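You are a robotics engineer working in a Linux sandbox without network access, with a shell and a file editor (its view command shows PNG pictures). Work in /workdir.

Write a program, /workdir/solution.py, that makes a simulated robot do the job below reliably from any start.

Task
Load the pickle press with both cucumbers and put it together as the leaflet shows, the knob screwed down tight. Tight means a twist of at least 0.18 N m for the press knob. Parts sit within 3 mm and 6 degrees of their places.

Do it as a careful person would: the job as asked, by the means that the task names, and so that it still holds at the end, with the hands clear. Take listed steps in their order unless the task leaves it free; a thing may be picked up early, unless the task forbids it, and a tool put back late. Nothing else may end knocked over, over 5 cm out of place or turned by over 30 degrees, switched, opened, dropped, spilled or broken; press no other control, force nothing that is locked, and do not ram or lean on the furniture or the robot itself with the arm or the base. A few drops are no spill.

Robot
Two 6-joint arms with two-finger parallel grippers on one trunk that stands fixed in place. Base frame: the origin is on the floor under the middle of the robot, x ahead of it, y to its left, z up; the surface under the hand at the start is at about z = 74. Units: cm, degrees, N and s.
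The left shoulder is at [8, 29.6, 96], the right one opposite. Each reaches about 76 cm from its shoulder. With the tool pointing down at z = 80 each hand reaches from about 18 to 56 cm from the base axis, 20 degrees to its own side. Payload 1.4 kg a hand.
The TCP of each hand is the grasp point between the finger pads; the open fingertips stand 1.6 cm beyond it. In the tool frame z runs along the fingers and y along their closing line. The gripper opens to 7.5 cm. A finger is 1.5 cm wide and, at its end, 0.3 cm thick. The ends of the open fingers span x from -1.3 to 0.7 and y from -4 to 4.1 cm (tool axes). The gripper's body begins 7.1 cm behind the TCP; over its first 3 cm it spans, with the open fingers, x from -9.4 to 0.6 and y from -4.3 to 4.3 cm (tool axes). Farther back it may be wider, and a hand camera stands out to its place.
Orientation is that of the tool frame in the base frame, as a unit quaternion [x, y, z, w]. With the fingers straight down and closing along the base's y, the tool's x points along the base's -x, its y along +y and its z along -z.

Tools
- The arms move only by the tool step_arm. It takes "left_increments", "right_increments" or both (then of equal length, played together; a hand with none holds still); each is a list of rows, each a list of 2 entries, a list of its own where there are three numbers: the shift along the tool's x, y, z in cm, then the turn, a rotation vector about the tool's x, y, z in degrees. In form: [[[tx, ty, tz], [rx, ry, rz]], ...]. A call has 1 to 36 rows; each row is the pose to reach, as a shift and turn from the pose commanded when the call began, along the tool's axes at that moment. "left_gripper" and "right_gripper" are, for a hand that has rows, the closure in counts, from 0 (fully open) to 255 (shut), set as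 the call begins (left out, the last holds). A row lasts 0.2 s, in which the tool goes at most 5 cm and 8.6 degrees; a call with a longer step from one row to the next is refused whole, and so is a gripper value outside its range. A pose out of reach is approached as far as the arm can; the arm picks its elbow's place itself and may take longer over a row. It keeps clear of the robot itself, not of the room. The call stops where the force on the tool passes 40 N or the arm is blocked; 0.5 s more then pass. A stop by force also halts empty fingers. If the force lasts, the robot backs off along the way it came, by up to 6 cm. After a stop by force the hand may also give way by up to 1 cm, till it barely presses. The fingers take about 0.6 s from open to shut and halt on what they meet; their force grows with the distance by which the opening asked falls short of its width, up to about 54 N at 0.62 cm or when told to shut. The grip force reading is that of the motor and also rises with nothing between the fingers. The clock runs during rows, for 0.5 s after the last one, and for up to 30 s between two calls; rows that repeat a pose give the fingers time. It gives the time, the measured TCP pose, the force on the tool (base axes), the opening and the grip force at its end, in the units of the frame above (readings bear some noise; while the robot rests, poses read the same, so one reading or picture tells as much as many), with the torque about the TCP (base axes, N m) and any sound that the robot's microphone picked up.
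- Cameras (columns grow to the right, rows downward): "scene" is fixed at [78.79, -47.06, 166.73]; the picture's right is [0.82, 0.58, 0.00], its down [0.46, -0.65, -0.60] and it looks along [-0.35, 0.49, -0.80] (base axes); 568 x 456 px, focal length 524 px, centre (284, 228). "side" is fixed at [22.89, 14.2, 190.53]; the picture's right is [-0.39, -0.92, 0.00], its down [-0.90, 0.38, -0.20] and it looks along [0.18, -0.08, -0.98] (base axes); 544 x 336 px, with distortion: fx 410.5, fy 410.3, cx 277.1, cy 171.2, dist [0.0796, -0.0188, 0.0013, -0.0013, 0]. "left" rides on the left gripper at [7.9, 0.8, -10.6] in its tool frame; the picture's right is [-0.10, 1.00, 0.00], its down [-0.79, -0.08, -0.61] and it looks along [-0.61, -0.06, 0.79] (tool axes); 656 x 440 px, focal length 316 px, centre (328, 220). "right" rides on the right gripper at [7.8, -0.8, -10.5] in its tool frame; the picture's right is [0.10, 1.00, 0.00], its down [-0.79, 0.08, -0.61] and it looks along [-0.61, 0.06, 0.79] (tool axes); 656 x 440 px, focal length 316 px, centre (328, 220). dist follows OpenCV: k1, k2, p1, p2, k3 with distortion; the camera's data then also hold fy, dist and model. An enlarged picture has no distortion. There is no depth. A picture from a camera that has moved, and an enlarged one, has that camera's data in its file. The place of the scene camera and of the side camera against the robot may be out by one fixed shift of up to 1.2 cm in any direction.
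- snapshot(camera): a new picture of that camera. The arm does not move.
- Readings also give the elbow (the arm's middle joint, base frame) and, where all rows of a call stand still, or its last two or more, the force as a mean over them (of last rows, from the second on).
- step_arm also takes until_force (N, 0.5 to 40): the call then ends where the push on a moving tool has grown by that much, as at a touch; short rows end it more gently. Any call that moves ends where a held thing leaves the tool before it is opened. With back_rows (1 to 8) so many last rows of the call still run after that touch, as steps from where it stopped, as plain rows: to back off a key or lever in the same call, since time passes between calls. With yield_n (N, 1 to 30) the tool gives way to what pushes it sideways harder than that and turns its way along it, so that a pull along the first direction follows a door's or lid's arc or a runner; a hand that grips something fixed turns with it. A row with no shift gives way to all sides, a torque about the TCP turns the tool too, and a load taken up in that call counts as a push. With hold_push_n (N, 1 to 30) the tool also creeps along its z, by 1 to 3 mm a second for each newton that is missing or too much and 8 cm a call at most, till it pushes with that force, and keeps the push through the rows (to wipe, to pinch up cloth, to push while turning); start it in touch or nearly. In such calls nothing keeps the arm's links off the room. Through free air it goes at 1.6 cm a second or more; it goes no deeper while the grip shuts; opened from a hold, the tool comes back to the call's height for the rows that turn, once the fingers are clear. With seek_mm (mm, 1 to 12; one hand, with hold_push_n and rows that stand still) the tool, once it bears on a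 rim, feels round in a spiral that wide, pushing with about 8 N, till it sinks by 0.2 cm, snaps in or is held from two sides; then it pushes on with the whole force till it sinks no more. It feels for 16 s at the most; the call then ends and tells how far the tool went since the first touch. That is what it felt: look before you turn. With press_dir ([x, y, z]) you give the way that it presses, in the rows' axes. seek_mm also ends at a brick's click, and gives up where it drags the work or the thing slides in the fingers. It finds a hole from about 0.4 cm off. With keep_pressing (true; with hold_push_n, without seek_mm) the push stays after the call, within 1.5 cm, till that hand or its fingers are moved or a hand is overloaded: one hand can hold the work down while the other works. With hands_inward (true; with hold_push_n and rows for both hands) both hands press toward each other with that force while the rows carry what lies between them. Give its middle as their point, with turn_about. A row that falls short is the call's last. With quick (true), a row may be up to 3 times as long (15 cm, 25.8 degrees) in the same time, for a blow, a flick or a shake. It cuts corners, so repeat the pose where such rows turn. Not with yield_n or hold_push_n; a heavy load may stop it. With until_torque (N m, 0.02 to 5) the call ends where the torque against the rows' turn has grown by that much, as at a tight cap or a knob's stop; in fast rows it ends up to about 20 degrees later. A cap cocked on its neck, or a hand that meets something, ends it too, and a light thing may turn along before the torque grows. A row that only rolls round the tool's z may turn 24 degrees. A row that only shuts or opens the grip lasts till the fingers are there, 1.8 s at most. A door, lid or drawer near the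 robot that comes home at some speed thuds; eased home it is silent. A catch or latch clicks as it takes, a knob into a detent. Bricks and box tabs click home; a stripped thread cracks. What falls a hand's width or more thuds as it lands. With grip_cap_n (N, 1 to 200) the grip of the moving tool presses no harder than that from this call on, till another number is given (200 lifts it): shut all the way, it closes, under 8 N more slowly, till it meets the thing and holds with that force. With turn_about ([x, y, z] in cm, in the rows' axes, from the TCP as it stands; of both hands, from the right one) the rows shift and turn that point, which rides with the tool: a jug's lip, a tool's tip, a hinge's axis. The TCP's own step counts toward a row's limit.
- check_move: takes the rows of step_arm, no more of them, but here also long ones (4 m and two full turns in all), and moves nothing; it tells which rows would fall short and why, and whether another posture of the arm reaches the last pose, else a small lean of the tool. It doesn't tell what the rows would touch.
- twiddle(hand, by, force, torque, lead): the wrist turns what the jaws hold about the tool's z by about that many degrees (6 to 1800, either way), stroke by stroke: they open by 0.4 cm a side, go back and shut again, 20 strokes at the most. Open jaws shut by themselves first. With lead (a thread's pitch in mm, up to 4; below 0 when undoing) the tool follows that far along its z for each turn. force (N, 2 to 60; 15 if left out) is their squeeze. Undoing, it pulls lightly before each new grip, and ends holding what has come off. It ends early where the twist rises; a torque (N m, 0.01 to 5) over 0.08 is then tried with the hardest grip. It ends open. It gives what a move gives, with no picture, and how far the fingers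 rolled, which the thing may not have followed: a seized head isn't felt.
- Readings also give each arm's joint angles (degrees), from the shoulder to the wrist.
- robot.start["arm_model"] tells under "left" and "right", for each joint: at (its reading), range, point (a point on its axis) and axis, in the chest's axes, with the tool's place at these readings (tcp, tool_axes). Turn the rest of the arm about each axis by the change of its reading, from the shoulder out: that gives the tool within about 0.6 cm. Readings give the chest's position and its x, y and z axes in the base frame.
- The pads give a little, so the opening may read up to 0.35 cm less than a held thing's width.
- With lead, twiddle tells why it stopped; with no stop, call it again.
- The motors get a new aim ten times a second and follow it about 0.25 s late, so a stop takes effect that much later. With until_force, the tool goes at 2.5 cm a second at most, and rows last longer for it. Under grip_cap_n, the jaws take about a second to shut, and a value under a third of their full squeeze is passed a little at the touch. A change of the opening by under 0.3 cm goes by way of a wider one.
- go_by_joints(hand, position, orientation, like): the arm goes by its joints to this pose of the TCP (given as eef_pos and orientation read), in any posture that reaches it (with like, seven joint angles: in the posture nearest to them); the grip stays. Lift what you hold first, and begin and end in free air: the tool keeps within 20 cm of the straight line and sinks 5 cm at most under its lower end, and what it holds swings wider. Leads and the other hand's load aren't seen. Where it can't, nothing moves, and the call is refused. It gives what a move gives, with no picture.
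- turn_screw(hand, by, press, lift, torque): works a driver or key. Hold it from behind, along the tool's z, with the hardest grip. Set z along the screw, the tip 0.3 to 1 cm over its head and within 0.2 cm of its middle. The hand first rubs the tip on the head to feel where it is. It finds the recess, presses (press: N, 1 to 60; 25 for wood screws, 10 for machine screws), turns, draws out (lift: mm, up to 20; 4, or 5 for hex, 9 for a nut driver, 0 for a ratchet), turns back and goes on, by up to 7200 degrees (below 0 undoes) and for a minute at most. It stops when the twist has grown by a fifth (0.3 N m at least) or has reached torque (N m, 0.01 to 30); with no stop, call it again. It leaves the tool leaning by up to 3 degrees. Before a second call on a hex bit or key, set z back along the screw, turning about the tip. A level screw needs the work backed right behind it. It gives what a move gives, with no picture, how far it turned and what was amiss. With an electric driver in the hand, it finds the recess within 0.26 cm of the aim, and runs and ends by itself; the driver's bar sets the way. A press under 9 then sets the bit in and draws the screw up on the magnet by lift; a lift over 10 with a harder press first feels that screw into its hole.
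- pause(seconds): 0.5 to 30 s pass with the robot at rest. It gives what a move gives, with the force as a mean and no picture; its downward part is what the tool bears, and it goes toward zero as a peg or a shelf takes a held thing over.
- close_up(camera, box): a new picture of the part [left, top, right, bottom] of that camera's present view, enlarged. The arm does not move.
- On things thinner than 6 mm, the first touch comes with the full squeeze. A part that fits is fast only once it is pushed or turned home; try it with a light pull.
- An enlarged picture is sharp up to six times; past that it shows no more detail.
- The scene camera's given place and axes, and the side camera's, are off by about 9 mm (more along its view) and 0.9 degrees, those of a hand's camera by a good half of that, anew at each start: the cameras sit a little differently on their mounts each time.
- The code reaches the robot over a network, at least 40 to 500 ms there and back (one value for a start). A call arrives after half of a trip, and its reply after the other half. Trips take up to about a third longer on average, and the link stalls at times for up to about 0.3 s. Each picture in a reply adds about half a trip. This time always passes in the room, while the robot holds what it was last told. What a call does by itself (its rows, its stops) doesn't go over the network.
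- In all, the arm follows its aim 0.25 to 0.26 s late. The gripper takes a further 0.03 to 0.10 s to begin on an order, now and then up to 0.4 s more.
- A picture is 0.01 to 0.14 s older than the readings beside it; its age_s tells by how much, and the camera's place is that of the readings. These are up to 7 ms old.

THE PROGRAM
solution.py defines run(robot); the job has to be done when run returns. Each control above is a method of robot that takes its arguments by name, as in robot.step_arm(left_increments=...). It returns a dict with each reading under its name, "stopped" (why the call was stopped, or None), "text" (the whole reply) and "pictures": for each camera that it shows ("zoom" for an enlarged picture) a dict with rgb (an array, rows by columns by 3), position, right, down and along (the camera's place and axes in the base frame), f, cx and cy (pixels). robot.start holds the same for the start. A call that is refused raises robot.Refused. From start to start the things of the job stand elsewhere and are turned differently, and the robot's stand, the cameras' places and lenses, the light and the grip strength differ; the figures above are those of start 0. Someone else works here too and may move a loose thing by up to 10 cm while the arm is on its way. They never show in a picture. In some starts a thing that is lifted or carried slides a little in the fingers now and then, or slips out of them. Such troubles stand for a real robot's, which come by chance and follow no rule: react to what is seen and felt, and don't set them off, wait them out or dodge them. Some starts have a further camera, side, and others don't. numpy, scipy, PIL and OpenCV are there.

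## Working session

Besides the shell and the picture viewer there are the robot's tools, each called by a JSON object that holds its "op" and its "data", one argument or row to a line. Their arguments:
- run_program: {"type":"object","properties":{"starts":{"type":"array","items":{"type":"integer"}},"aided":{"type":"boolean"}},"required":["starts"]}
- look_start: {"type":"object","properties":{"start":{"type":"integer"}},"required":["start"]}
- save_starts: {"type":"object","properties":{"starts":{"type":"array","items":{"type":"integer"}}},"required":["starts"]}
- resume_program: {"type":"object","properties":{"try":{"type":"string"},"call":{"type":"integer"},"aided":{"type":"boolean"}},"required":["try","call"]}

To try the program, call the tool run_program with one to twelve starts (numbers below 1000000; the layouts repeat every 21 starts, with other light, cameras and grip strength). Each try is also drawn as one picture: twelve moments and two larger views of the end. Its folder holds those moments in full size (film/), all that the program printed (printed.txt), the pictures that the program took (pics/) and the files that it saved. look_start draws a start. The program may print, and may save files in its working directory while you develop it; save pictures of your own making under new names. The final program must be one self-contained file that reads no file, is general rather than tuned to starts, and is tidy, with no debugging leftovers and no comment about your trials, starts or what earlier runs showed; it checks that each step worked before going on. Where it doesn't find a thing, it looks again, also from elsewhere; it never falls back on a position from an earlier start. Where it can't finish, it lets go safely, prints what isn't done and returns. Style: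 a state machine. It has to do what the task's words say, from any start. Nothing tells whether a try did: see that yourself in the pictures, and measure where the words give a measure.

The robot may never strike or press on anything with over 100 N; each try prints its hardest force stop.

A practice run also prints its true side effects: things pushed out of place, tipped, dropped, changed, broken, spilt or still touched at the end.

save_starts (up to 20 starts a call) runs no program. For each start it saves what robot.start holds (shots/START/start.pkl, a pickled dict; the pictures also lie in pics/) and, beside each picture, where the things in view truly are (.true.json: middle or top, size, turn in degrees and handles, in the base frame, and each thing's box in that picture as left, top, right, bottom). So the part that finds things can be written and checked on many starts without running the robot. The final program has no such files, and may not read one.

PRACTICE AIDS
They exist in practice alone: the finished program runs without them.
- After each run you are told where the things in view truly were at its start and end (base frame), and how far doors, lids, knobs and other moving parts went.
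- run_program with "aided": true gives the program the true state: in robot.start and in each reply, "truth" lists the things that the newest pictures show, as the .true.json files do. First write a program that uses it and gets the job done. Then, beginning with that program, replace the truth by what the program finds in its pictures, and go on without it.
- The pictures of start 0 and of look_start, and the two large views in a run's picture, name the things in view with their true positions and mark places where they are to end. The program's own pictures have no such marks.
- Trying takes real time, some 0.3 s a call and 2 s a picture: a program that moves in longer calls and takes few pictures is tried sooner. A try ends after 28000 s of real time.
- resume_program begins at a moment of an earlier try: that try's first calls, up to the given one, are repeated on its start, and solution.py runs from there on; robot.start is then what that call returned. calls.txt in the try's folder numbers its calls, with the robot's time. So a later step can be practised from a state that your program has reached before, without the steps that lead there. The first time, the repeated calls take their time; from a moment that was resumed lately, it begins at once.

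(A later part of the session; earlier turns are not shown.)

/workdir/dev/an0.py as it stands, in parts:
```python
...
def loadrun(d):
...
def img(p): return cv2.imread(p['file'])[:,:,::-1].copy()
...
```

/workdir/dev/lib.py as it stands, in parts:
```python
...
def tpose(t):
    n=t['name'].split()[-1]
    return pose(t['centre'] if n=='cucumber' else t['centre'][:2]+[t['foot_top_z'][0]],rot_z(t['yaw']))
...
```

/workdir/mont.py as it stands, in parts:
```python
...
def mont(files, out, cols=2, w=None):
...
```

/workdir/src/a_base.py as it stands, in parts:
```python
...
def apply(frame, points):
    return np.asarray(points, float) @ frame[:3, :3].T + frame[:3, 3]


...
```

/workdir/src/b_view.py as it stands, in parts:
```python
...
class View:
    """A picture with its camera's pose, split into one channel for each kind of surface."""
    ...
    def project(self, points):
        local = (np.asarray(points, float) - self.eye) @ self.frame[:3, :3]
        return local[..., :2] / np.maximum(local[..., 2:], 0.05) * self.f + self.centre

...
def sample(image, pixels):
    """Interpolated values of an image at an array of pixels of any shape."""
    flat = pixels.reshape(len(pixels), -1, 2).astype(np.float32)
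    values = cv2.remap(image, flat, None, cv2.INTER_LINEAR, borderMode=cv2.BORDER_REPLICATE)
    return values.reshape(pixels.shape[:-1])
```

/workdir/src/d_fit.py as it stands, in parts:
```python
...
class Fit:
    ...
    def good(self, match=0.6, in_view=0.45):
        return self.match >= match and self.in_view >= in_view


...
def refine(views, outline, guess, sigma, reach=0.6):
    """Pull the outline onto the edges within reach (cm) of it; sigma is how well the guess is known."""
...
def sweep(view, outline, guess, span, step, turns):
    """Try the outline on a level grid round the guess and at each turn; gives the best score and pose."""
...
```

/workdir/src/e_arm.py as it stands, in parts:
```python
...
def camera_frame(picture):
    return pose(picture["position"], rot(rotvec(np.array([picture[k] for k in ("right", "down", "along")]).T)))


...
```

```bash
cd /workdir && cat src/f_calib.py dev/debug.py dev/lib.py py mont.py
```

```text
# ---------------------------------------------------------------- calibrating the arms

class Calibration:
    """Finds the arms' errors: seen from any posture, a resting part has to come out level and in one place."""

    def __init__(self, arms):
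        self.arms = list(arms)
        self.marks = []
        self.sightings = []

    def new_mark(self, frame, height):
        """Enter a part that rests level at a known height; gives its number."""
        rest = levelled(frame)
        rest[2, 3] = height
        self.marks.append([rest, rest.copy()])
        return len(self.marks) - 1

    def add(self, mark, arm, in_tool, spread):
        far = max(1.0, norm(in_tool[:3, 3] - arm.mount[:3, 3]) / 22)
        sigma = np.hypot(np.array([0.06, 0.06, 0.06, 0.2, 0.2, 0.25]) * far, 2 * spread)
        self.sightings.append((mark, arm, arm.joints.copy(), arm.play.copy(), in_tool, sigma))
        for leniency in (30.0, 8.0, 3.0, 3.0):
            self.improve(leniency)

    def improve(self, leniency):
        count = len(ERROR_MEAN)
        size = 2 * count + 6 * len(self.marks)
        rows = [np.eye(2 * count, size) / np.tile(ERROR_SIGMA, 2)[:, None]]
        misses = [(ERROR_MEAN - arm.errors) / ERROR_SIGMA for arm in self.arms]

        def enter(block, miss, sigma):
            weight = 1 / (sigma * np.sqrt(1 + np.mean((miss / sigma) ** 2) / leniency ** 2))
            rows.append(block * weight[:, None])
            misses.append(miss * weight)

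        for mark, (rest, frame) in enumerate(self.marks):
            enter(np.eye(6, size, 2 * count + 6 * mark), difference(rest, frame),
                  np.array([30, 30, 0.04, 0.1, 0.1, 90]))
        for mark, arm, joints, play, in_tool, sigma in self.sightings:
            frame = self.marks[mark][1]
            tool, change = arm.model(joints, play, frame[:3, 3])
            block = -np.eye(6, size, 2 * count + 6 * mark)
            first = count * self.arms.index(arm)
            block[:, first:first + count] = change
            enter(block, difference(frame, tool @ in_tool), sigma)
        matrix = np.vstack(rows)
        step = np.linalg.solve(matrix.T @ matrix, matrix.T @ np.concatenate(misses))
        for arm, part in zip(self.arms, step[:2 * count].reshape(2, -1)):
            arm.errors += part
        for entry, part in zip(self.marks, step[2 * count:].reshape(-1, 6)):
            entry[1] = nudged(entry[1], part)


# ---- development only
import pickle, time
np.set_printoptions(suppress=True, linewidth=200)
DEV = dict(calls=0, truth={}, clock=0, log=None, pics=0, reply=None)
def count_call(): DEV["calls"] += 1
def keep_truth(r):
    DEV["clock"] = r.get("clock", DEV["clock"])
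    if "clock" in r: DEV["reply"] = r
    extra = [l for l in r["text"].split("\n") if "sound" in l.lower() or "heard" in l.lower()]
    if extra: note("SOUND", extra)
    cs = [t for t in r.get("truth") or [] if t["name"] == "cucumber"]
    if len(cs) == 2: DEV["truth"]["cucumbers"] = cs
    for t in r.get("truth") or []:
        n = t["name"] if "tray" in t["name"] else t["name"].split()[-1]
        if n != "cucumber": DEV["truth"][n] = t
def tpose(t):
    return pose(t["centre"] if t["name"] == "cucumber" else t["centre"][:2] + [t["foot_top_z"][0]], rot_z(t["yaw"]))
def tr(n):
    t = DEV["truth"].get("cucumbers" if n == "cucumber" else n)
    return None if t is None else [(x["centre"], x["yaw"], x["tilt"], x["foot_top_z"][0]) for x in (t if isinstance(t, list) else [t])]
def fs(T): return f"{T[:3,3].round(2)} y{yaw_of(T):.1f} l{lean_of(T):.1f}"
def note(*a):
    if DEV["log"] is None: DEV["log"] = open("notes.txt", "w")
    print(DEV["calls"], f"{DEV['clock']:.0f}s", *a, file=DEV["log"], flush=True)
def note_fit(tag, view, outline, fit):
    im = view.rgb[:, :, ::-1].copy()
    if outline is not None:
        px = projected_outline(view, outline, fit.frame)[2]
        for u, s in zip(px, view.shows(px)):
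            if np.abs(u).max() < 5000: cv2.circle(im, tuple((u * 8).round().astype(int)), 8, (255, 0, 255) if s else (255, 128, 0), -1, cv2.LINE_AA, 3)
        note("  fit", tag, fs(fit.frame), f"m{fit.match:.2f} v{fit.in_view:.2f}", fit.spread.round(2))
    DEV["pics"] += 1
    cv2.imwrite(f"v{DEV['calls']:04d}_{DEV['pics']:03d}_{tag.replace(' ', '_')}.jpg", im)
def note_view(view):
    with open("views.pkl", "ab") as f:
        pickle.dump(dict(call=DEV["calls"], frame=view.frame, f=view.f, centre=view.centre, gain=view.gain, hidden=cv2.imencode(".png", view.hidden)[1], jpg=cv2.imencode(".jpg", view.rgb, [1, 97])[1], truth=dict(DEV["truth"])), f)
import glob as _g
for _f in sorted(_g.glob('/workdir/src/[a-y]_*.py')): exec(compile(open(_f).read(),_f,'exec'))
import pickle,glob,json,time,sys
from mont import mont
np.set_printoptions(suppress=True,linewidth=200)
from an0 import loadrun,img,camT,rpose,rq,Kin
def draw(view,outline,frame,im=None,col=(255,0,255)):
    if im is None: im=view.rgb[:,:,::-1].copy()
    pts,ch,px,n=projected_outline(view,outline,frame)
    for u,s in zip(px,view.shows(px)):
        if np.abs(u).max()<5000: cv2.circle(im,tuple((u*8).round().astype(int)),8,col if s else (128,128,128),-1,cv2.LINE_AA,3)
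    return im
def tpose(t):
    n=t['name'].split()[-1]
    return pose(t['centre'] if n=='cucumber' else t['centre'][:2]+[t['foot_top_z'][0]],rot_z(t['yaw']))
exec(open('/workdir/dev/debug.py').read())
def note(*a): print(*a)
def note_fit(*a): pass
def note_view(*a): pass
#!/bin/bash
PYTHONPATH=/workdir/dev:/workdir:$PYTHONPATH exec python3 "$@"
import sys, cv2, numpy as np
def mont(files, out, cols=2, w=None):
    ims=[cv2.imread(f) if isinstance(f,str) else f for f in files]
    if w: ims=[cv2.resize(i,(w,int(i.shape[0]*w/i.shape[1])),interpolation=cv2.INTER_AREA if w<i.shape[1] else cv2.INTER_CUBIC) for i in ims]
    H=max(i.shape[0] for i in ims); W=max(i.shape[1] for i in ims)
    rows=(len(ims)+cols-1)//cols
    M=np.zeros((rows*H,cols*W,3),np.uint8)
    for k,i in enumerate(ims):
        M[k//cols*H:k//cols*H+i.shape[0],k%cols*W:k%cols*W+i.shape[1]]=i
        if isinstance(files[k],str):
            cv2.putText(M,files[k].replace('pics/','').replace('runs/','').replace('.png','')[-28:],(k%cols*W+3,k//cols*H+12),0,0.42,(0,255,255),1)
    cv2.imwrite(out,M)
if __name__=="__main__":
    mont(sys.argv[4:],sys.argv[1],int(sys.argv[2]),int(sys.argv[3]) or None)
```

```bash
cd /workdir && ./py mont.py tmp/m.png 2 0 start0/pics/000_scene.png start0/pics/000_side.png start0/pics/000_left.png start0/pics/000_right.png; ls pics shots/0 shots/0/pics; cat dev/an0.py | head -50; cat shots/0/pics/*scene.true.json | head -120
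```

```text
pics:

shots/0:
pics
start.pkl

shots/0/pics:
000_left.json
000_left.png
000_left.true.json
000_right.json
000_right.png
000_right.true.json
000_scene.json
000_scene.png
000_scene.true.json
000_side.json
000_side.png
000_side.true.json
import sys; sys.path.insert(0,'/workdir/dev')
from kin0 import *
import glob,json
from scipy.optimize import least_squares
def loadrun(d):
    log=pickle.load(open(d+'/log.pkl','rb'))
    fs=sorted(f for f in glob.glob(d+'/pics/*.png') if '/000_' not in f)
    out=[];k=0;last=None
    for e in log:
        if 'left_eef_pos' in e: last=e
        for c,p in e['cams'].items():
            p=dict(p);p['file']=fs[k];k+=1;p['read']=last;p['cam']=e['args'].get('camera');p['truth']=e.get('truth');p['n']=e['n']
            out.append(p)
    return log,out
def img(p): return cv2.imread(p['file'])[:,:,::-1].copy()
def camT(p): return pose(Rot.from_matrix(np.array([p['right'],p['down'],p['along']]).T).as_matrix(),p['position'])
def Kof(p): return np.array([[p['f'],0,p['cx']-.5],[0,p['f'],p['cy']-.5],[0,0,1]])
def proj(K,T,X):
    Y=(np.asarray(X)-T[:3,3])@T[:3,:3]; return Y[:,:2]/Y[:,2:]*K[0,0]+K[:2,2]
def dots(im):
    g=cv2.GaussianBlur(im.astype(np.float32).mean(2),(0,0),.7)
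    bg=cv2.morphologyEx(g,cv2.MORPH_CLOSE,cv2.getStructuringElement(cv2.MORPH_ELLIPSE,(19,19)))
    r=1-g/(bg+1)
    n,lab,st,c=cv2.connectedComponentsWithStats((r>.15).astype(np.uint8))
    b=cv2.blur(im.astype(np.float32),(15,15));out=[]
    for i in range(1,n):
        x,y,w,h,a=st[i]
        if a<3 or max(w,h)>18 or a<.5*w*h or x<3 or y<3:continue
        col=b[int(c[i,1]),int(c[i,0])]
        if col[2]<.68*col[0] or col[0]<110: continue
        W=np.clip(r[y-1:y+h+1,x-1:x+w+1]-.08,0,None);yy,xx=np.mgrid[:W.shape[0],:W.shape[1]]
        out.append([(W*xx).sum()/W.sum()+x-1,(W*yy).sum()/W.sum()+y-1])
    return np.array(out)
def grid(px=1.8,py=1.8):
    return np.array([[i*px,(j-2.5)*py,0] for i in range(-4,5) for j in range(6) if not(abs(i)<=1 and j in(2,3))])
def platepose(p,TP,G):
    D=dots(img(p));K=Kof(p);T=camT(p);X=G@TP[:3,:3].T+TP[:3,3]
    best=None;U0=proj(K,T,X)
    cs=np.argsort(np.linalg.norm(D-U0.mean(0),axis=1))[3:9:2]
    for c,k in [(c,k) for c in cs for k in np.argsort(np.linalg.norm(U0-D[c],axis=1))[:6]]:
        U=U0+D[c]-U0[k]
        for th in (8,8,5,3,2):
            d=np.linalg.norm(U[:,None]-D[None],axis=2);j=d.argmin(1);ok=d.min(1)<th
            if ok.sum()<8:break
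            Ti=np.linalg.inv(T)
            _,rv,tv=cv2.solvePnP(X[ok],D[j[ok]],K,None,logr(Ti[:3,:3]).copy(),Ti[:3,3].copy(),True)
            Tn=np.linalg.inv(pose(rotv(rv.ravel()),tv.ravel()));U=proj(K,Tn,X)
        else:
            if best is None or ok.sum()>best[0]: best=(ok.sum(),Tn,np.sqrt(((U[ok]-D[j[ok]])**2).mean()),G[ok],D[j[ok]])
    return best
{"time_s": 0.0, "things": [{"name": "pickle tub", "centre": [38.6, 17.5, 79.0], "size": [19.0, 13.5, 10.0], "yaw": -178.0, "tilt": 0, "foot_top_z": [74.0, 84.0], "box": [248, 165, 350, 252]}, {"name": "cucumber", "centre": [53.3, 56.6, 75.7], "size": [15.6, 2.6, 2.6], "yaw": -7.0, "tilt": 11, "foot_top_z": [74.1, 77.2], "box": [407, 123, 462, 157]}, {"name": "cucumber", "centre": [51.4, 51.1, 75.7], "size": [15.6, 2.6, 2.6], "yaw": -7.0, "tilt": 11, "foot_top_z": [74.1, 77.2], "box": [391, 132, 446, 167]}, {"name": "press plate", "centre": [50.8, 41.1, 75.8], "size": [17.4, 11.9, 2.8], "yaw": -7.0, "tilt": 0, "foot_top_z": [74.4, 77.2], "box": [352, 145, 440, 208]}, {"name": "press sleeve", "centre": [40.8, -20.5, 75.4], "size": [2.4, 2.4, 2.8], "yaw": -26.0, "tilt": 0, "foot_top_z": [74.0, 76.8], "box": [187, 336, 202, 354]}, {"name": "press lid", "centre": [54.5, -0.1, 75.5], "size": [19.4, 13.9, 2.2], "yaw": 0.0, "tilt": 0, "foot_top_z": [74.4, 76.6], "box": [255, 258, 375, 358]}, {"name": "press knob", "centre": [58.2, -26.1, 75.6], "size": [5.0, 5.0, 3.3], "yaw": 114.0, "tilt": 0, "foot_top_z": [74.0, 77.3], "box": [234, 406, 265, 439]}, {"name": "cucumber tray", "centre": [51.5, 47.0, 74.6], "size": [26.0, 20.0, 1.2], "yaw": -97.0, "tilt": 0, "foot_top_z": [74.0, 75.2], "box": [347, 118, 471, 212]}]}
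```

View /workdir/tmp/m.png

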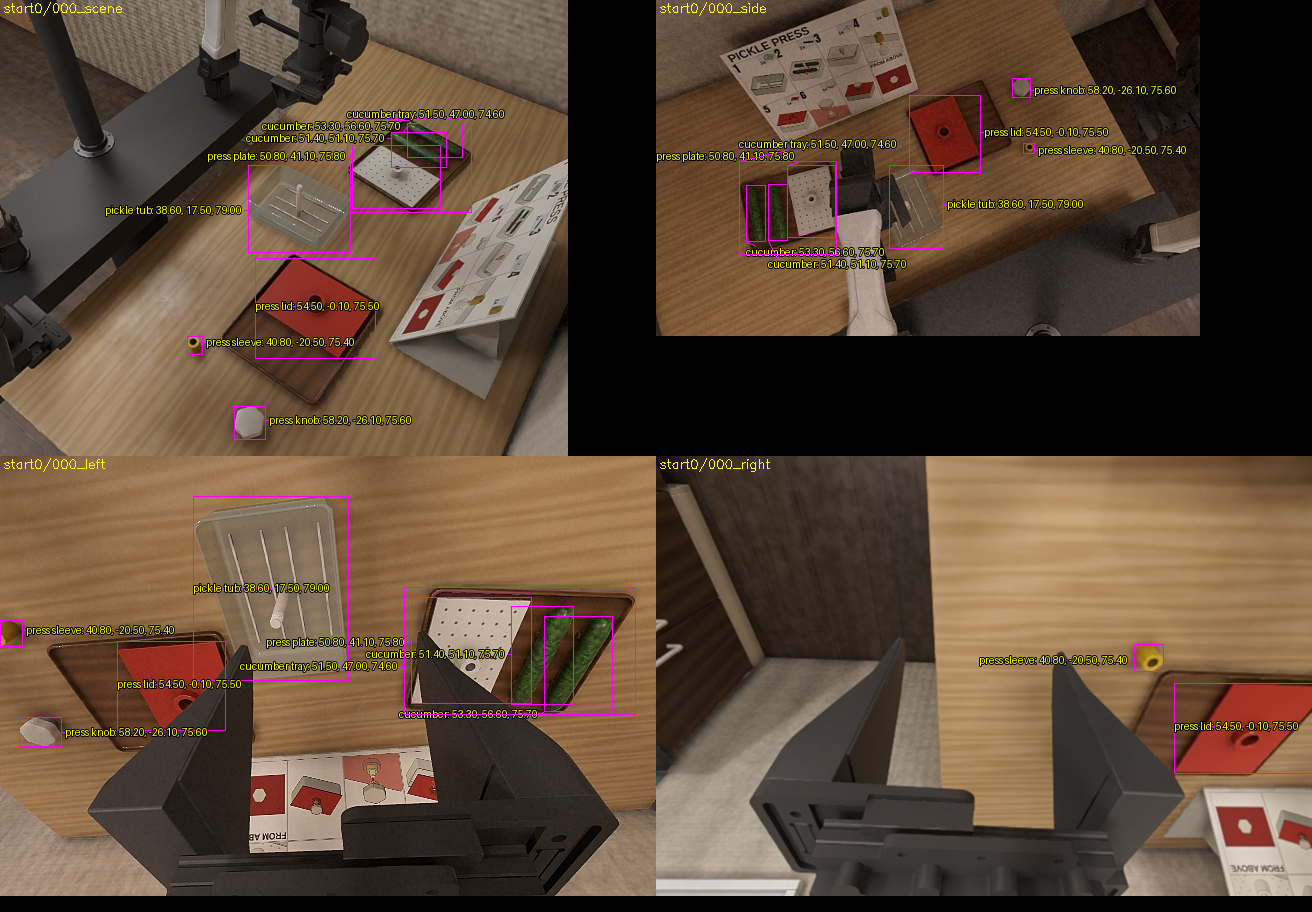

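```bash
cd /workdir && cat > dev/lay.py <<'E'
import json,glob,numpy as np,pickle
def layout(s):
    T={}
    for f in glob.glob(f'/workdir/shots/{s}/pics/*.true.json'):
        for t in json.load(open(f))['things']:
            n=t['name'] if 'tray' in t['name'] else t['name'].split()[-1]
            if n=='cucumber': T.setdefault('cucumbers',{})[tuple(t['centre'])]=t
            else: T[n]=t
    T['cucumbers']=list(T.get('cucumbers',{}).values())
    return T
if __name__=='__main__':
  for s in range(20):
    T=layout(s)
    st=pickle.load(open(f'/workdir/shots/{s}/start.pkl','rb'))
    def f(t):
        x,y,z=t['centre'];return f"({x:.0f},{y:.0f},{(t['yaw']+90)%180-90:.0f}|L{np.hypot(x-6,y-30):.0f} R{np.hypot(x-6,y+30):.0f})"
    print(s,' '.join(n[:4]+f(T[n]) for n in('tub','plate','sleeve','lid','knob') if n in T),' '.join('cu'+f(t) for t in T['cucumbers']), [k for k in T if k not in('tub','plate','sleeve','lid','knob','cucumbers','cucumber tray','oak tray')],[ (T[k]['centre'][:2],T[k]['yaw']) for k in T if 'leaf' in k])
E
./py dev/lay.py; ./py - <<'E'
import pickle
st=pickle.load(open('/workdir/shots/0/start.pkl','rb'))
print(st['arm_model']['left'])
print(st['text'])
E
```

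```text
0 tub(39,18,2|L35 R58) plat(51,41,-7|L46 R84) slee(41,-20,-26|L61 R36) lid(54,-0,0|L57 R57) knob(58,-26,-66|L77 R52) cu(53,57,-7|L54 R99) cu(51,51,-7|L50 R93) [] []
1 tub(53,2,-86|L55 R57) plat(52,22,-3|L47 R70) slee(36,-31,23|L68 R30) lid(54,-20,-1|L69 R49) knob(44,-32,-76|L73 R38) cu(54,38,-3|L48 R83) cu(52,32,-3|L46 R77) [] []
2 tub(46,19,4|L42 R64) plat(50,38,-13|L44 R81) slee(68,-20,2|L79 R63) lid(52,-6,0|L58 R52) knob(49,-27,-70|L71 R43) cu(54,54,-13|L53 R96) cu(51,48,-13|L49 R91) [] []
3 tub(53,6,82|L53 R59) plat(54,26,-3|L48 R74) slee(54,-30,67|L77 R48) lid(54,-15,0|L66 R51) knob(38,-4,58|L47 R41) cu(55,42,-3|L50 R87) cu(54,36,-3|L48 R82) [] []
4 tub(56,2,-83|L57 R59) plat(50,24,-8|L44 R70) slee(44,-29,-62|L71 R39) lid(52,-19,1|L67 R47) knob(40,-6,-33|L49 R42) cu(53,40,-8|L48 R84) cu(51,34,-8|L45 R78) [] []
5 tub(40,21,18|L35 R61) plat(47,40,-5|L42 R81) slee(56,18,73|L51 R69) lid(49,1,0|L52 R53) knob(67,-10,-60|L73 R64) cu(48,56,-5|L50 R96) cu(47,50,-5|L46 R90) [] []
6 tub(45,20,4|L40 R64) plat(48,41,-2|L43 R82) slee(27,0,-73|L36 R37) lid(50,-0,0|L53 R53) knob(45,-25,58|L67 R39) cu(49,56,-2|L50 R96) cu(47,51,-2|L46 R91) [] []
7 tub(52,11,-83|L50 R62) plat(54,31,3|L48 R77) slee(38,3,77|L42 R46) lid(54,-10,0|L63 R52) knob(59,-33,-51|L83 R53) cu(54,46,3|L50 R90) cu(53,41,3|L48 R85) [] []
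8 tub(45,16,-14|L42 R61) plat(48,36,10|L42 R78) slee(47,-30,-42|L73 R41) lid(50,-5,0|L56 R50) knob(55,-18,-49|L69 R51) cu(46,52,10|L45 R91) cu(45,46,10|L42 R85) [] []
9 tub(50,20,87|L45 R67) plat(51,41,-5|L46 R84) slee(52,-23,39|L70 R47) lid(54,-0,0|L57 R57) knob(64,-12,-16|L71 R61) cu(53,56,-5|L54 R98) cu(52,51,-5|L50 R93) [] []
10 tub(53,-0,89|L56 R55) plat(53,22,-3|L47 R70) slee(43,-42,-21|L80 R38) lid(53,-20,0|L68 R48) knob(55,-42,-50|L87 R51) cu(54,37,-3|L48 R83) cu(52,32,-3|L46 R77) [] []
11 tub(60,-5,86|L65 R60) plat(55,17,-4|L51 R68) slee(38,-31,6|L69 R32) lid(60,-25,0|L77 R54) knob(44,-11,69|L56 R43) cu(57,33,-4|L51 R81) cu(56,28,-4|L50 R76) [] []
12 tub(41,20,-1|L37 R62) plat(45,38,-11|L40 R78) slee(54,8,-76|L52 R61) lid(50,-5,0|L56 R50) knob(46,-31,-3|L73 R40) cu(49,53,-11|L49 R94) cu(47,48,-11|L44 R88) [] []
13 tub(44,18,-8|L40 R61) plat(50,35,0|L44 R78) slee(51,-15,79|L64 R47) lid(49,-2,-2|L54 R51) knob(51,-25,-13|L71 R45) cu(50,51,0|L49 R92) cu(49,45,0|L46 R87) [] []
14 tub(54,6,84|L54 R60) plat(58,27,14|L52 R77) slee(55,-38,76|L84 R49) lid(56,-20,84|L71 R52) knob(75,-38,-11|L96 R69) cu(54,42,14|L50 R87) cu(54,36,14|L49 R82) [] []
15 tub(56,5,80|L56 R61) plat(58,25,4|L52 R76) slee(54,-30,58|L77 R48) lid(60,-15,0|L70 R56) knob(37,-12,26|L53 R36) cu(57,41,4|L52 R88) cu(56,35,4|L51 R82) [] []
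16 tub(54,5,-85|L54 R60) plat(51,26,-3|L46 R72) slee(41,-33,-40|L72 R35) lid(54,-15,0|L66 R51) knob(54,-41,-78|L85 R49) cu(53,42,-3|L48 R86) cu(51,36,-3|L46 R80) [] []
17 tub(56,0,1|L59 R59) plat(54,22,0|L49 R71) slee(55,-32,23|L79 R49) lid(54,-20,0|L70 R50) knob(38,-14,2|L55 R36) cu(55,38,0|L49 R83) cu(54,32,0|L48 R78) [] []
18 tub(55,12,4|L52 R64) plat(51,29,0|L45 R74) slee(35,-10,-1|L49 R35) lid(54,-10,0|L63 R52) knob(67,-31,-22|L86 R61) cu(52,45,0|L48 R88) cu(50,39,0|L45 R82) [] []
19 tub(54,11,-86|L52 R63) plat(53,30,-3|L47 R76) slee(41,17,15|L37 R59) lid(53,-10,3|L62 R51) knob(53,-34,-45|L80 R47) cu(54,46,-3|L51 R90) cu(53,40,-3|L48 R85) [] []
{'at': [12.56, 9.15, 0.0, 85.81, 84.85, 90.01, 12.21], 'range': [[-148.0, 173.0], [-88.0, 118.0], [0.0, 0.0], [2.0, 175.0], [-88.0, 88.0], [2.0, 178.0], [-118.0, 118.0]], 'point': [[6.0, 30.0, -4.09], [7.95, 29.56, 0.0], [7.95, 29.56, 0.0], [12.05, 28.65, 26.06], [36.38, 23.23, 29.92], [40.26, 22.36, 22.54], [36.42, 23.22, 18.99]], 'axis': [[0.0, 0.0, -1.0], [0.2175, 0.9761, 0.0], [0.0, 0.0, 0.0], [0.2175, 0.9761, 0.0], [0.2175, 0.9761, 0.0], [0.976, -0.2175, 0.0033], [-0.0032, 0.0006, 1.0]], 'slides': [False, False, False, False, False, False, False], 'tcp': [32.06, 23.24, 5.88], 'tool_axes': [[-1.0, 0.0063, -0.0032], [0.0063, 1.0, -0.0006], [0.0032, -0.0006, -1.0]]}
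clock: 0.0
left_eef_pos: [32.09, 23.24, 101.87]
left_orientation: [0.004, 1.0, 0.0, 0.002]
left_wrist_force: [-0.6, -0.6, 0.0]
left_torque: [0.02, -0.02, 0.04]
left_gripper_width: 7.5
left_grip_force: 0.0
left_joint angles: [12.6, 9.2, 0.0, 85.8, 84.9, 90.0, 12.2]
left_elbow: [12.09, 28.6, 122.1]
right_eef_pos: [28.39, -42.42, 96.58]
right_orientation: [0.006, 1.0, -0.001, -0.01]
right_wrist_force: [0.1, -0.5, -0.3]
right_torque: [-0.03, 0.01, -0.02]
right_gripper_width: 7.5
right_grip_force: 0.0
right_joint angles: [-24.7, 6.1, 0.0, 101.6, 73.3, 90.5, -24.0]
right_elbow: [10.3, -31.99, 122.3]
chest position: [-0.0, -0.01, 96.01]
chest axes: [[1.0, -0.0004, 0.0], [0.0004, 1.0, 0.0], [0.0, 0.0, 1.0]]
```

```bash
cd /workdir && ./py - <<'E'
from lib import *
log,pics=loadrun('runs/004_start0')
for p in pics[:6]:
    print(p['cam'],p['n'],{k:v for k,v in p.items() if k in('position','right','down','along','f','cx','cy','age_s')},img(p).shape)
print([e['args'] for e in log if 'box' in e['args']][:3])
mont([f'shots/{s}/pics/000_side.png' for s in range(20)],'tmp/m.png',4,480)
E
```

```text
left 2 {'position': array([ 24.13,  24.06, 112.48]), 'right': array([ 0.1026,  0.9947, -0.0006]), 'down': array([ 0.7845, -0.0805,  0.6149]), 'along': array([ 0.6116, -0.0636, -0.7887]), 'f': 315.9, 'cx': 328.0, 'cy': 220.0, 'age_s': 0.032} (440, 656, 3)
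left 3 {'position': array([ 24.13,  24.06, 112.48]), 'right': array([ 0.1026,  0.9947, -0.0006]), 'down': array([ 0.7845, -0.0805,  0.6149]), 'along': array([ 0.6116, -0.0636, -0.7887]), 'f': 939.0, 'cx': 322.1, 'cy': 237.8, 'age_s': 0.043} (440, 656, 3)
left 5 {'position': array([ 24.13,  24.07, 112.48]), 'right': array([ 0.1022,  0.9947, -0.0006]), 'down': array([ 0.7845, -0.0802,  0.6149]), 'along': array([ 0.6116, -0.0633, -0.7886]), 'f': 315.9, 'cx': 328.0, 'cy': 220.0, 'age_s': 0.033} (440, 656, 3)
left 6 {'position': array([ 24.13,  24.07, 112.48]), 'right': array([ 0.1022,  0.9947, -0.0006]), 'down': array([ 0.7845, -0.0802,  0.6149]), 'along': array([ 0.6116, -0.0634, -0.7886]), 'f': 939.0, 'cx': 322.1, 'cy': 237.8, 'age_s': 0.02} (440, 656, 3)
left 8 {'position': array([ 24.13,  24.07, 112.48]), 'right': array([ 0.102 ,  0.9947, -0.0006]), 'down': array([ 0.7845, -0.0801,  0.6149]), 'along': array([ 0.6117, -0.0632, -0.7886]), 'f': 315.9, 'cx': 328.0, 'cy': 220.0, 'age_s': 0.044} (440, 656, 3)
left 9 {'position': array([ 24.13,  24.07, 112.48]), 'right': array([ 0.102 ,  0.9947, -0.0006]), 'down': array([ 0.7845, -0.0801,  0.6149]), 'along': array([ 0.6117, -0.0632, -0.7886]), 'f': 939.0, 'cx': 322.1, 'cy': 237.8, 'age_s': 0.028} (440, 656, 3)
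[{'camera': 'left', 'box': [220, 140, 440, 288]}, {'camera': 'left', 'box': [220, 140, 440, 288]}, {'camera': 'left', 'box': [220, 140, 440, 288]}]
```

View /workdir/tmp/m.png

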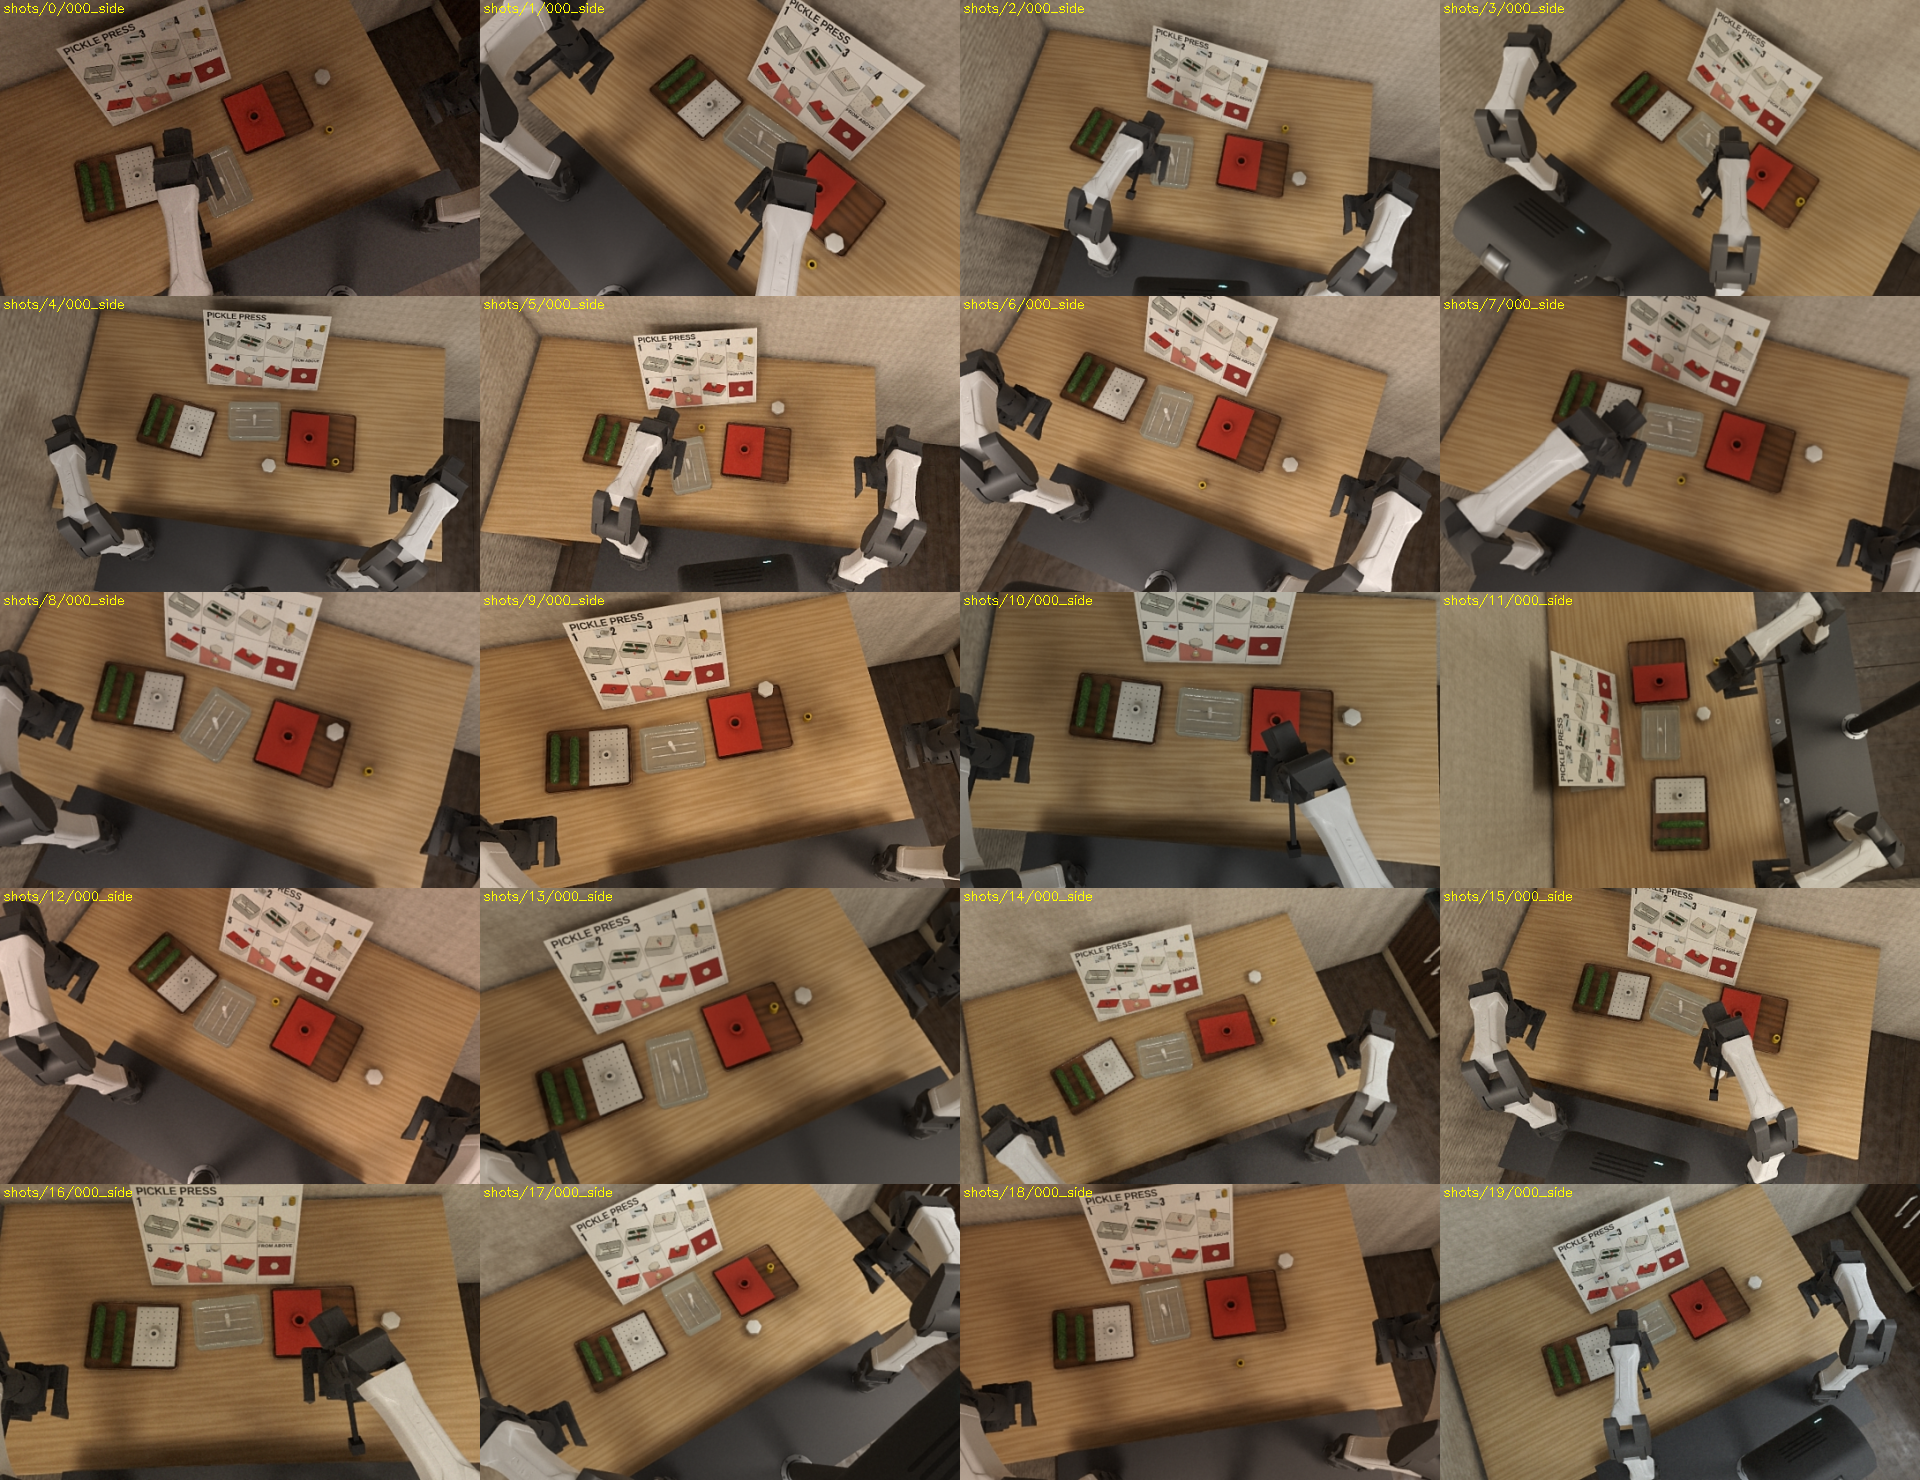

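```bash
cd /workdir && cat > dev/col.py <<'E'
from lib import *
from lay import layout
C={}
for s in range(20):
    T=layout(s);st=pickle.load(open(f'shots/{s}/start.pkl','rb'))
    for cam in('scene','side'):
        p=st['pictures'][cam];v=View(p,camera_frame(p))
        im=cv2.GaussianBlur(v.rgb*v.gain,(0,0),.8)
        for n,o,pts in [('tub',tub_outline,[(5,3,2),(-5,3,2),(5,-3,2),(-5,-3,2)]),('plate',plate_outline,[(6.3,3.6,.4),(-6.3,-3.6,.4)]),('lid',lid_outline,[(6,4,.8),(-6,-4,.8)]),('knob',knob_outline,[(0,0,3.3)]),('sleeve',sleeve_outline,[(.95,0,2.8),(-.95,0,2.8),(0,.95,2.8),(0,-.95,2.8)]),('cucumbers',cucumber_outline,[(3,0,.5),(-3,0,.5)])]:
            for t in (T[n] if n=='cucumbers' else [T[n]]):
                g=tpose(t)
                sc,g=sweep(v,o,g,2.4,.3,[0]);f=refine([v],o,g,[1,1,.05,.3,.3,5],.4)
                if f.good(.6,.8):
                    c=sample(im[:,:,0],v.project(apply(f.frame,pts))),sample(im[:,:,1],v.project(apply(f.frame,pts))),sample(im[:,:,2],v.project(apply(f.frame,pts)))
                    r,g_,b=np.log(np.array(c)+.03)
                    C.setdefault(n,[]).extend(np.c_[g_-r,b-g_,np.maximum(r,g_)].tolist())
                C.setdefault(n+'_m',[]).append([f.match,sc,f.in_view])
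        x,y=np.meshgrid(np.arange(27,33),np.arange(-12,5));px=v.project(np.c_[x.ravel(),y.ravel(),np.full(x.size,74)])
        r,g_,b=np.log(np.array([sample(im[:,:,k],px) for k in range(3)])+.03);C.setdefault('table',[]).extend(np.c_[g_-r,b-g_,np.maximum(r,g_)].tolist())
        t=T['cucumber tray'];a,b=[np.array(c['centre']) for c in T['cucumbers']];px=v.project([(a+b)/2-[0,0,1]])
        if 'oak tray' in T:
            px=v.project([2*np.array(T['oak tray']['centre'])-T['lid']['centre']+[0,-2,0]])
            r,g_,b=np.log(np.array([sample(im[:,:,k],px) for k in range(3)])+.03);C.setdefault('tray',[]).extend(np.c_[g_-r,b-g_,np.maximum(r,g_)].tolist())
for k,v in C.items(): print(k,len(v),np.percentile(v,[10,50,90],axis=0).round(2).T.tolist())
E
./py dev/col.py
```

```text
tub 152 [[-0.17, -0.15, -0.11], [-0.22, -0.19, -0.15], [-0.17, -0.09, -0.01]]
tub_m 40 [[0.68, 0.83, 0.93], [0.5, 0.62, 0.73], [1.0, 1.0, 1.0]]
plate 64 [[-0.12, -0.1, -0.09], [-0.11, -0.09, -0.08], [0.13, 0.2, 0.29]]
plate_m 40 [[0.46, 1.0, 1.0], [0.46, 0.99, 1.0], [1.0, 1.0, 1.0]]
lid 58 [[-1.26, -1.2, -1.15], [-0.36, -0.32, -0.28], [-0.01, 0.06, 0.12]]
lid_m 40 [[0.5, 0.83, 0.96], [0.53, 0.79, 0.85], [1.0, 1.0, 1.0]]
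knob 37 [[-0.12, -0.1, -0.08], [-0.12, -0.09, -0.07], [0.08, 0.26, 0.35]]
knob_m 40 [[0.74, 1.0, 1.0], [0.74, 0.98, 0.99], [1.0, 1.0, 1.0]]
sleeve 144 [[-0.3, -0.27, -0.24], [-1.05, -0.83, -0.67], [-0.14, 0.04, 0.22]]
sleeve_m 40 [[0.65, 0.8, 0.89], [0.4, 0.59, 0.82], [1.0, 1.0, 1.0]]
cucumbers 142 [[0.14, 0.2, 0.25], [-0.8, -0.68, -0.51], [-0.88, -0.73, -0.59]]
cucumbers_m 80 [[0.59, 1.0, 1.0], [0.4, 0.78, 0.85], [1.0, 1.0, 1.0]]
table 4080 [[-0.3, -0.28, -0.24], [-0.42, -0.38, -0.3], [-0.05, 0.04, 0.13]]
tray 26 [[-0.5, -0.45, -0.4], [-0.52, -0.44, -0.36], [-0.61, -0.48, -0.37]]
```

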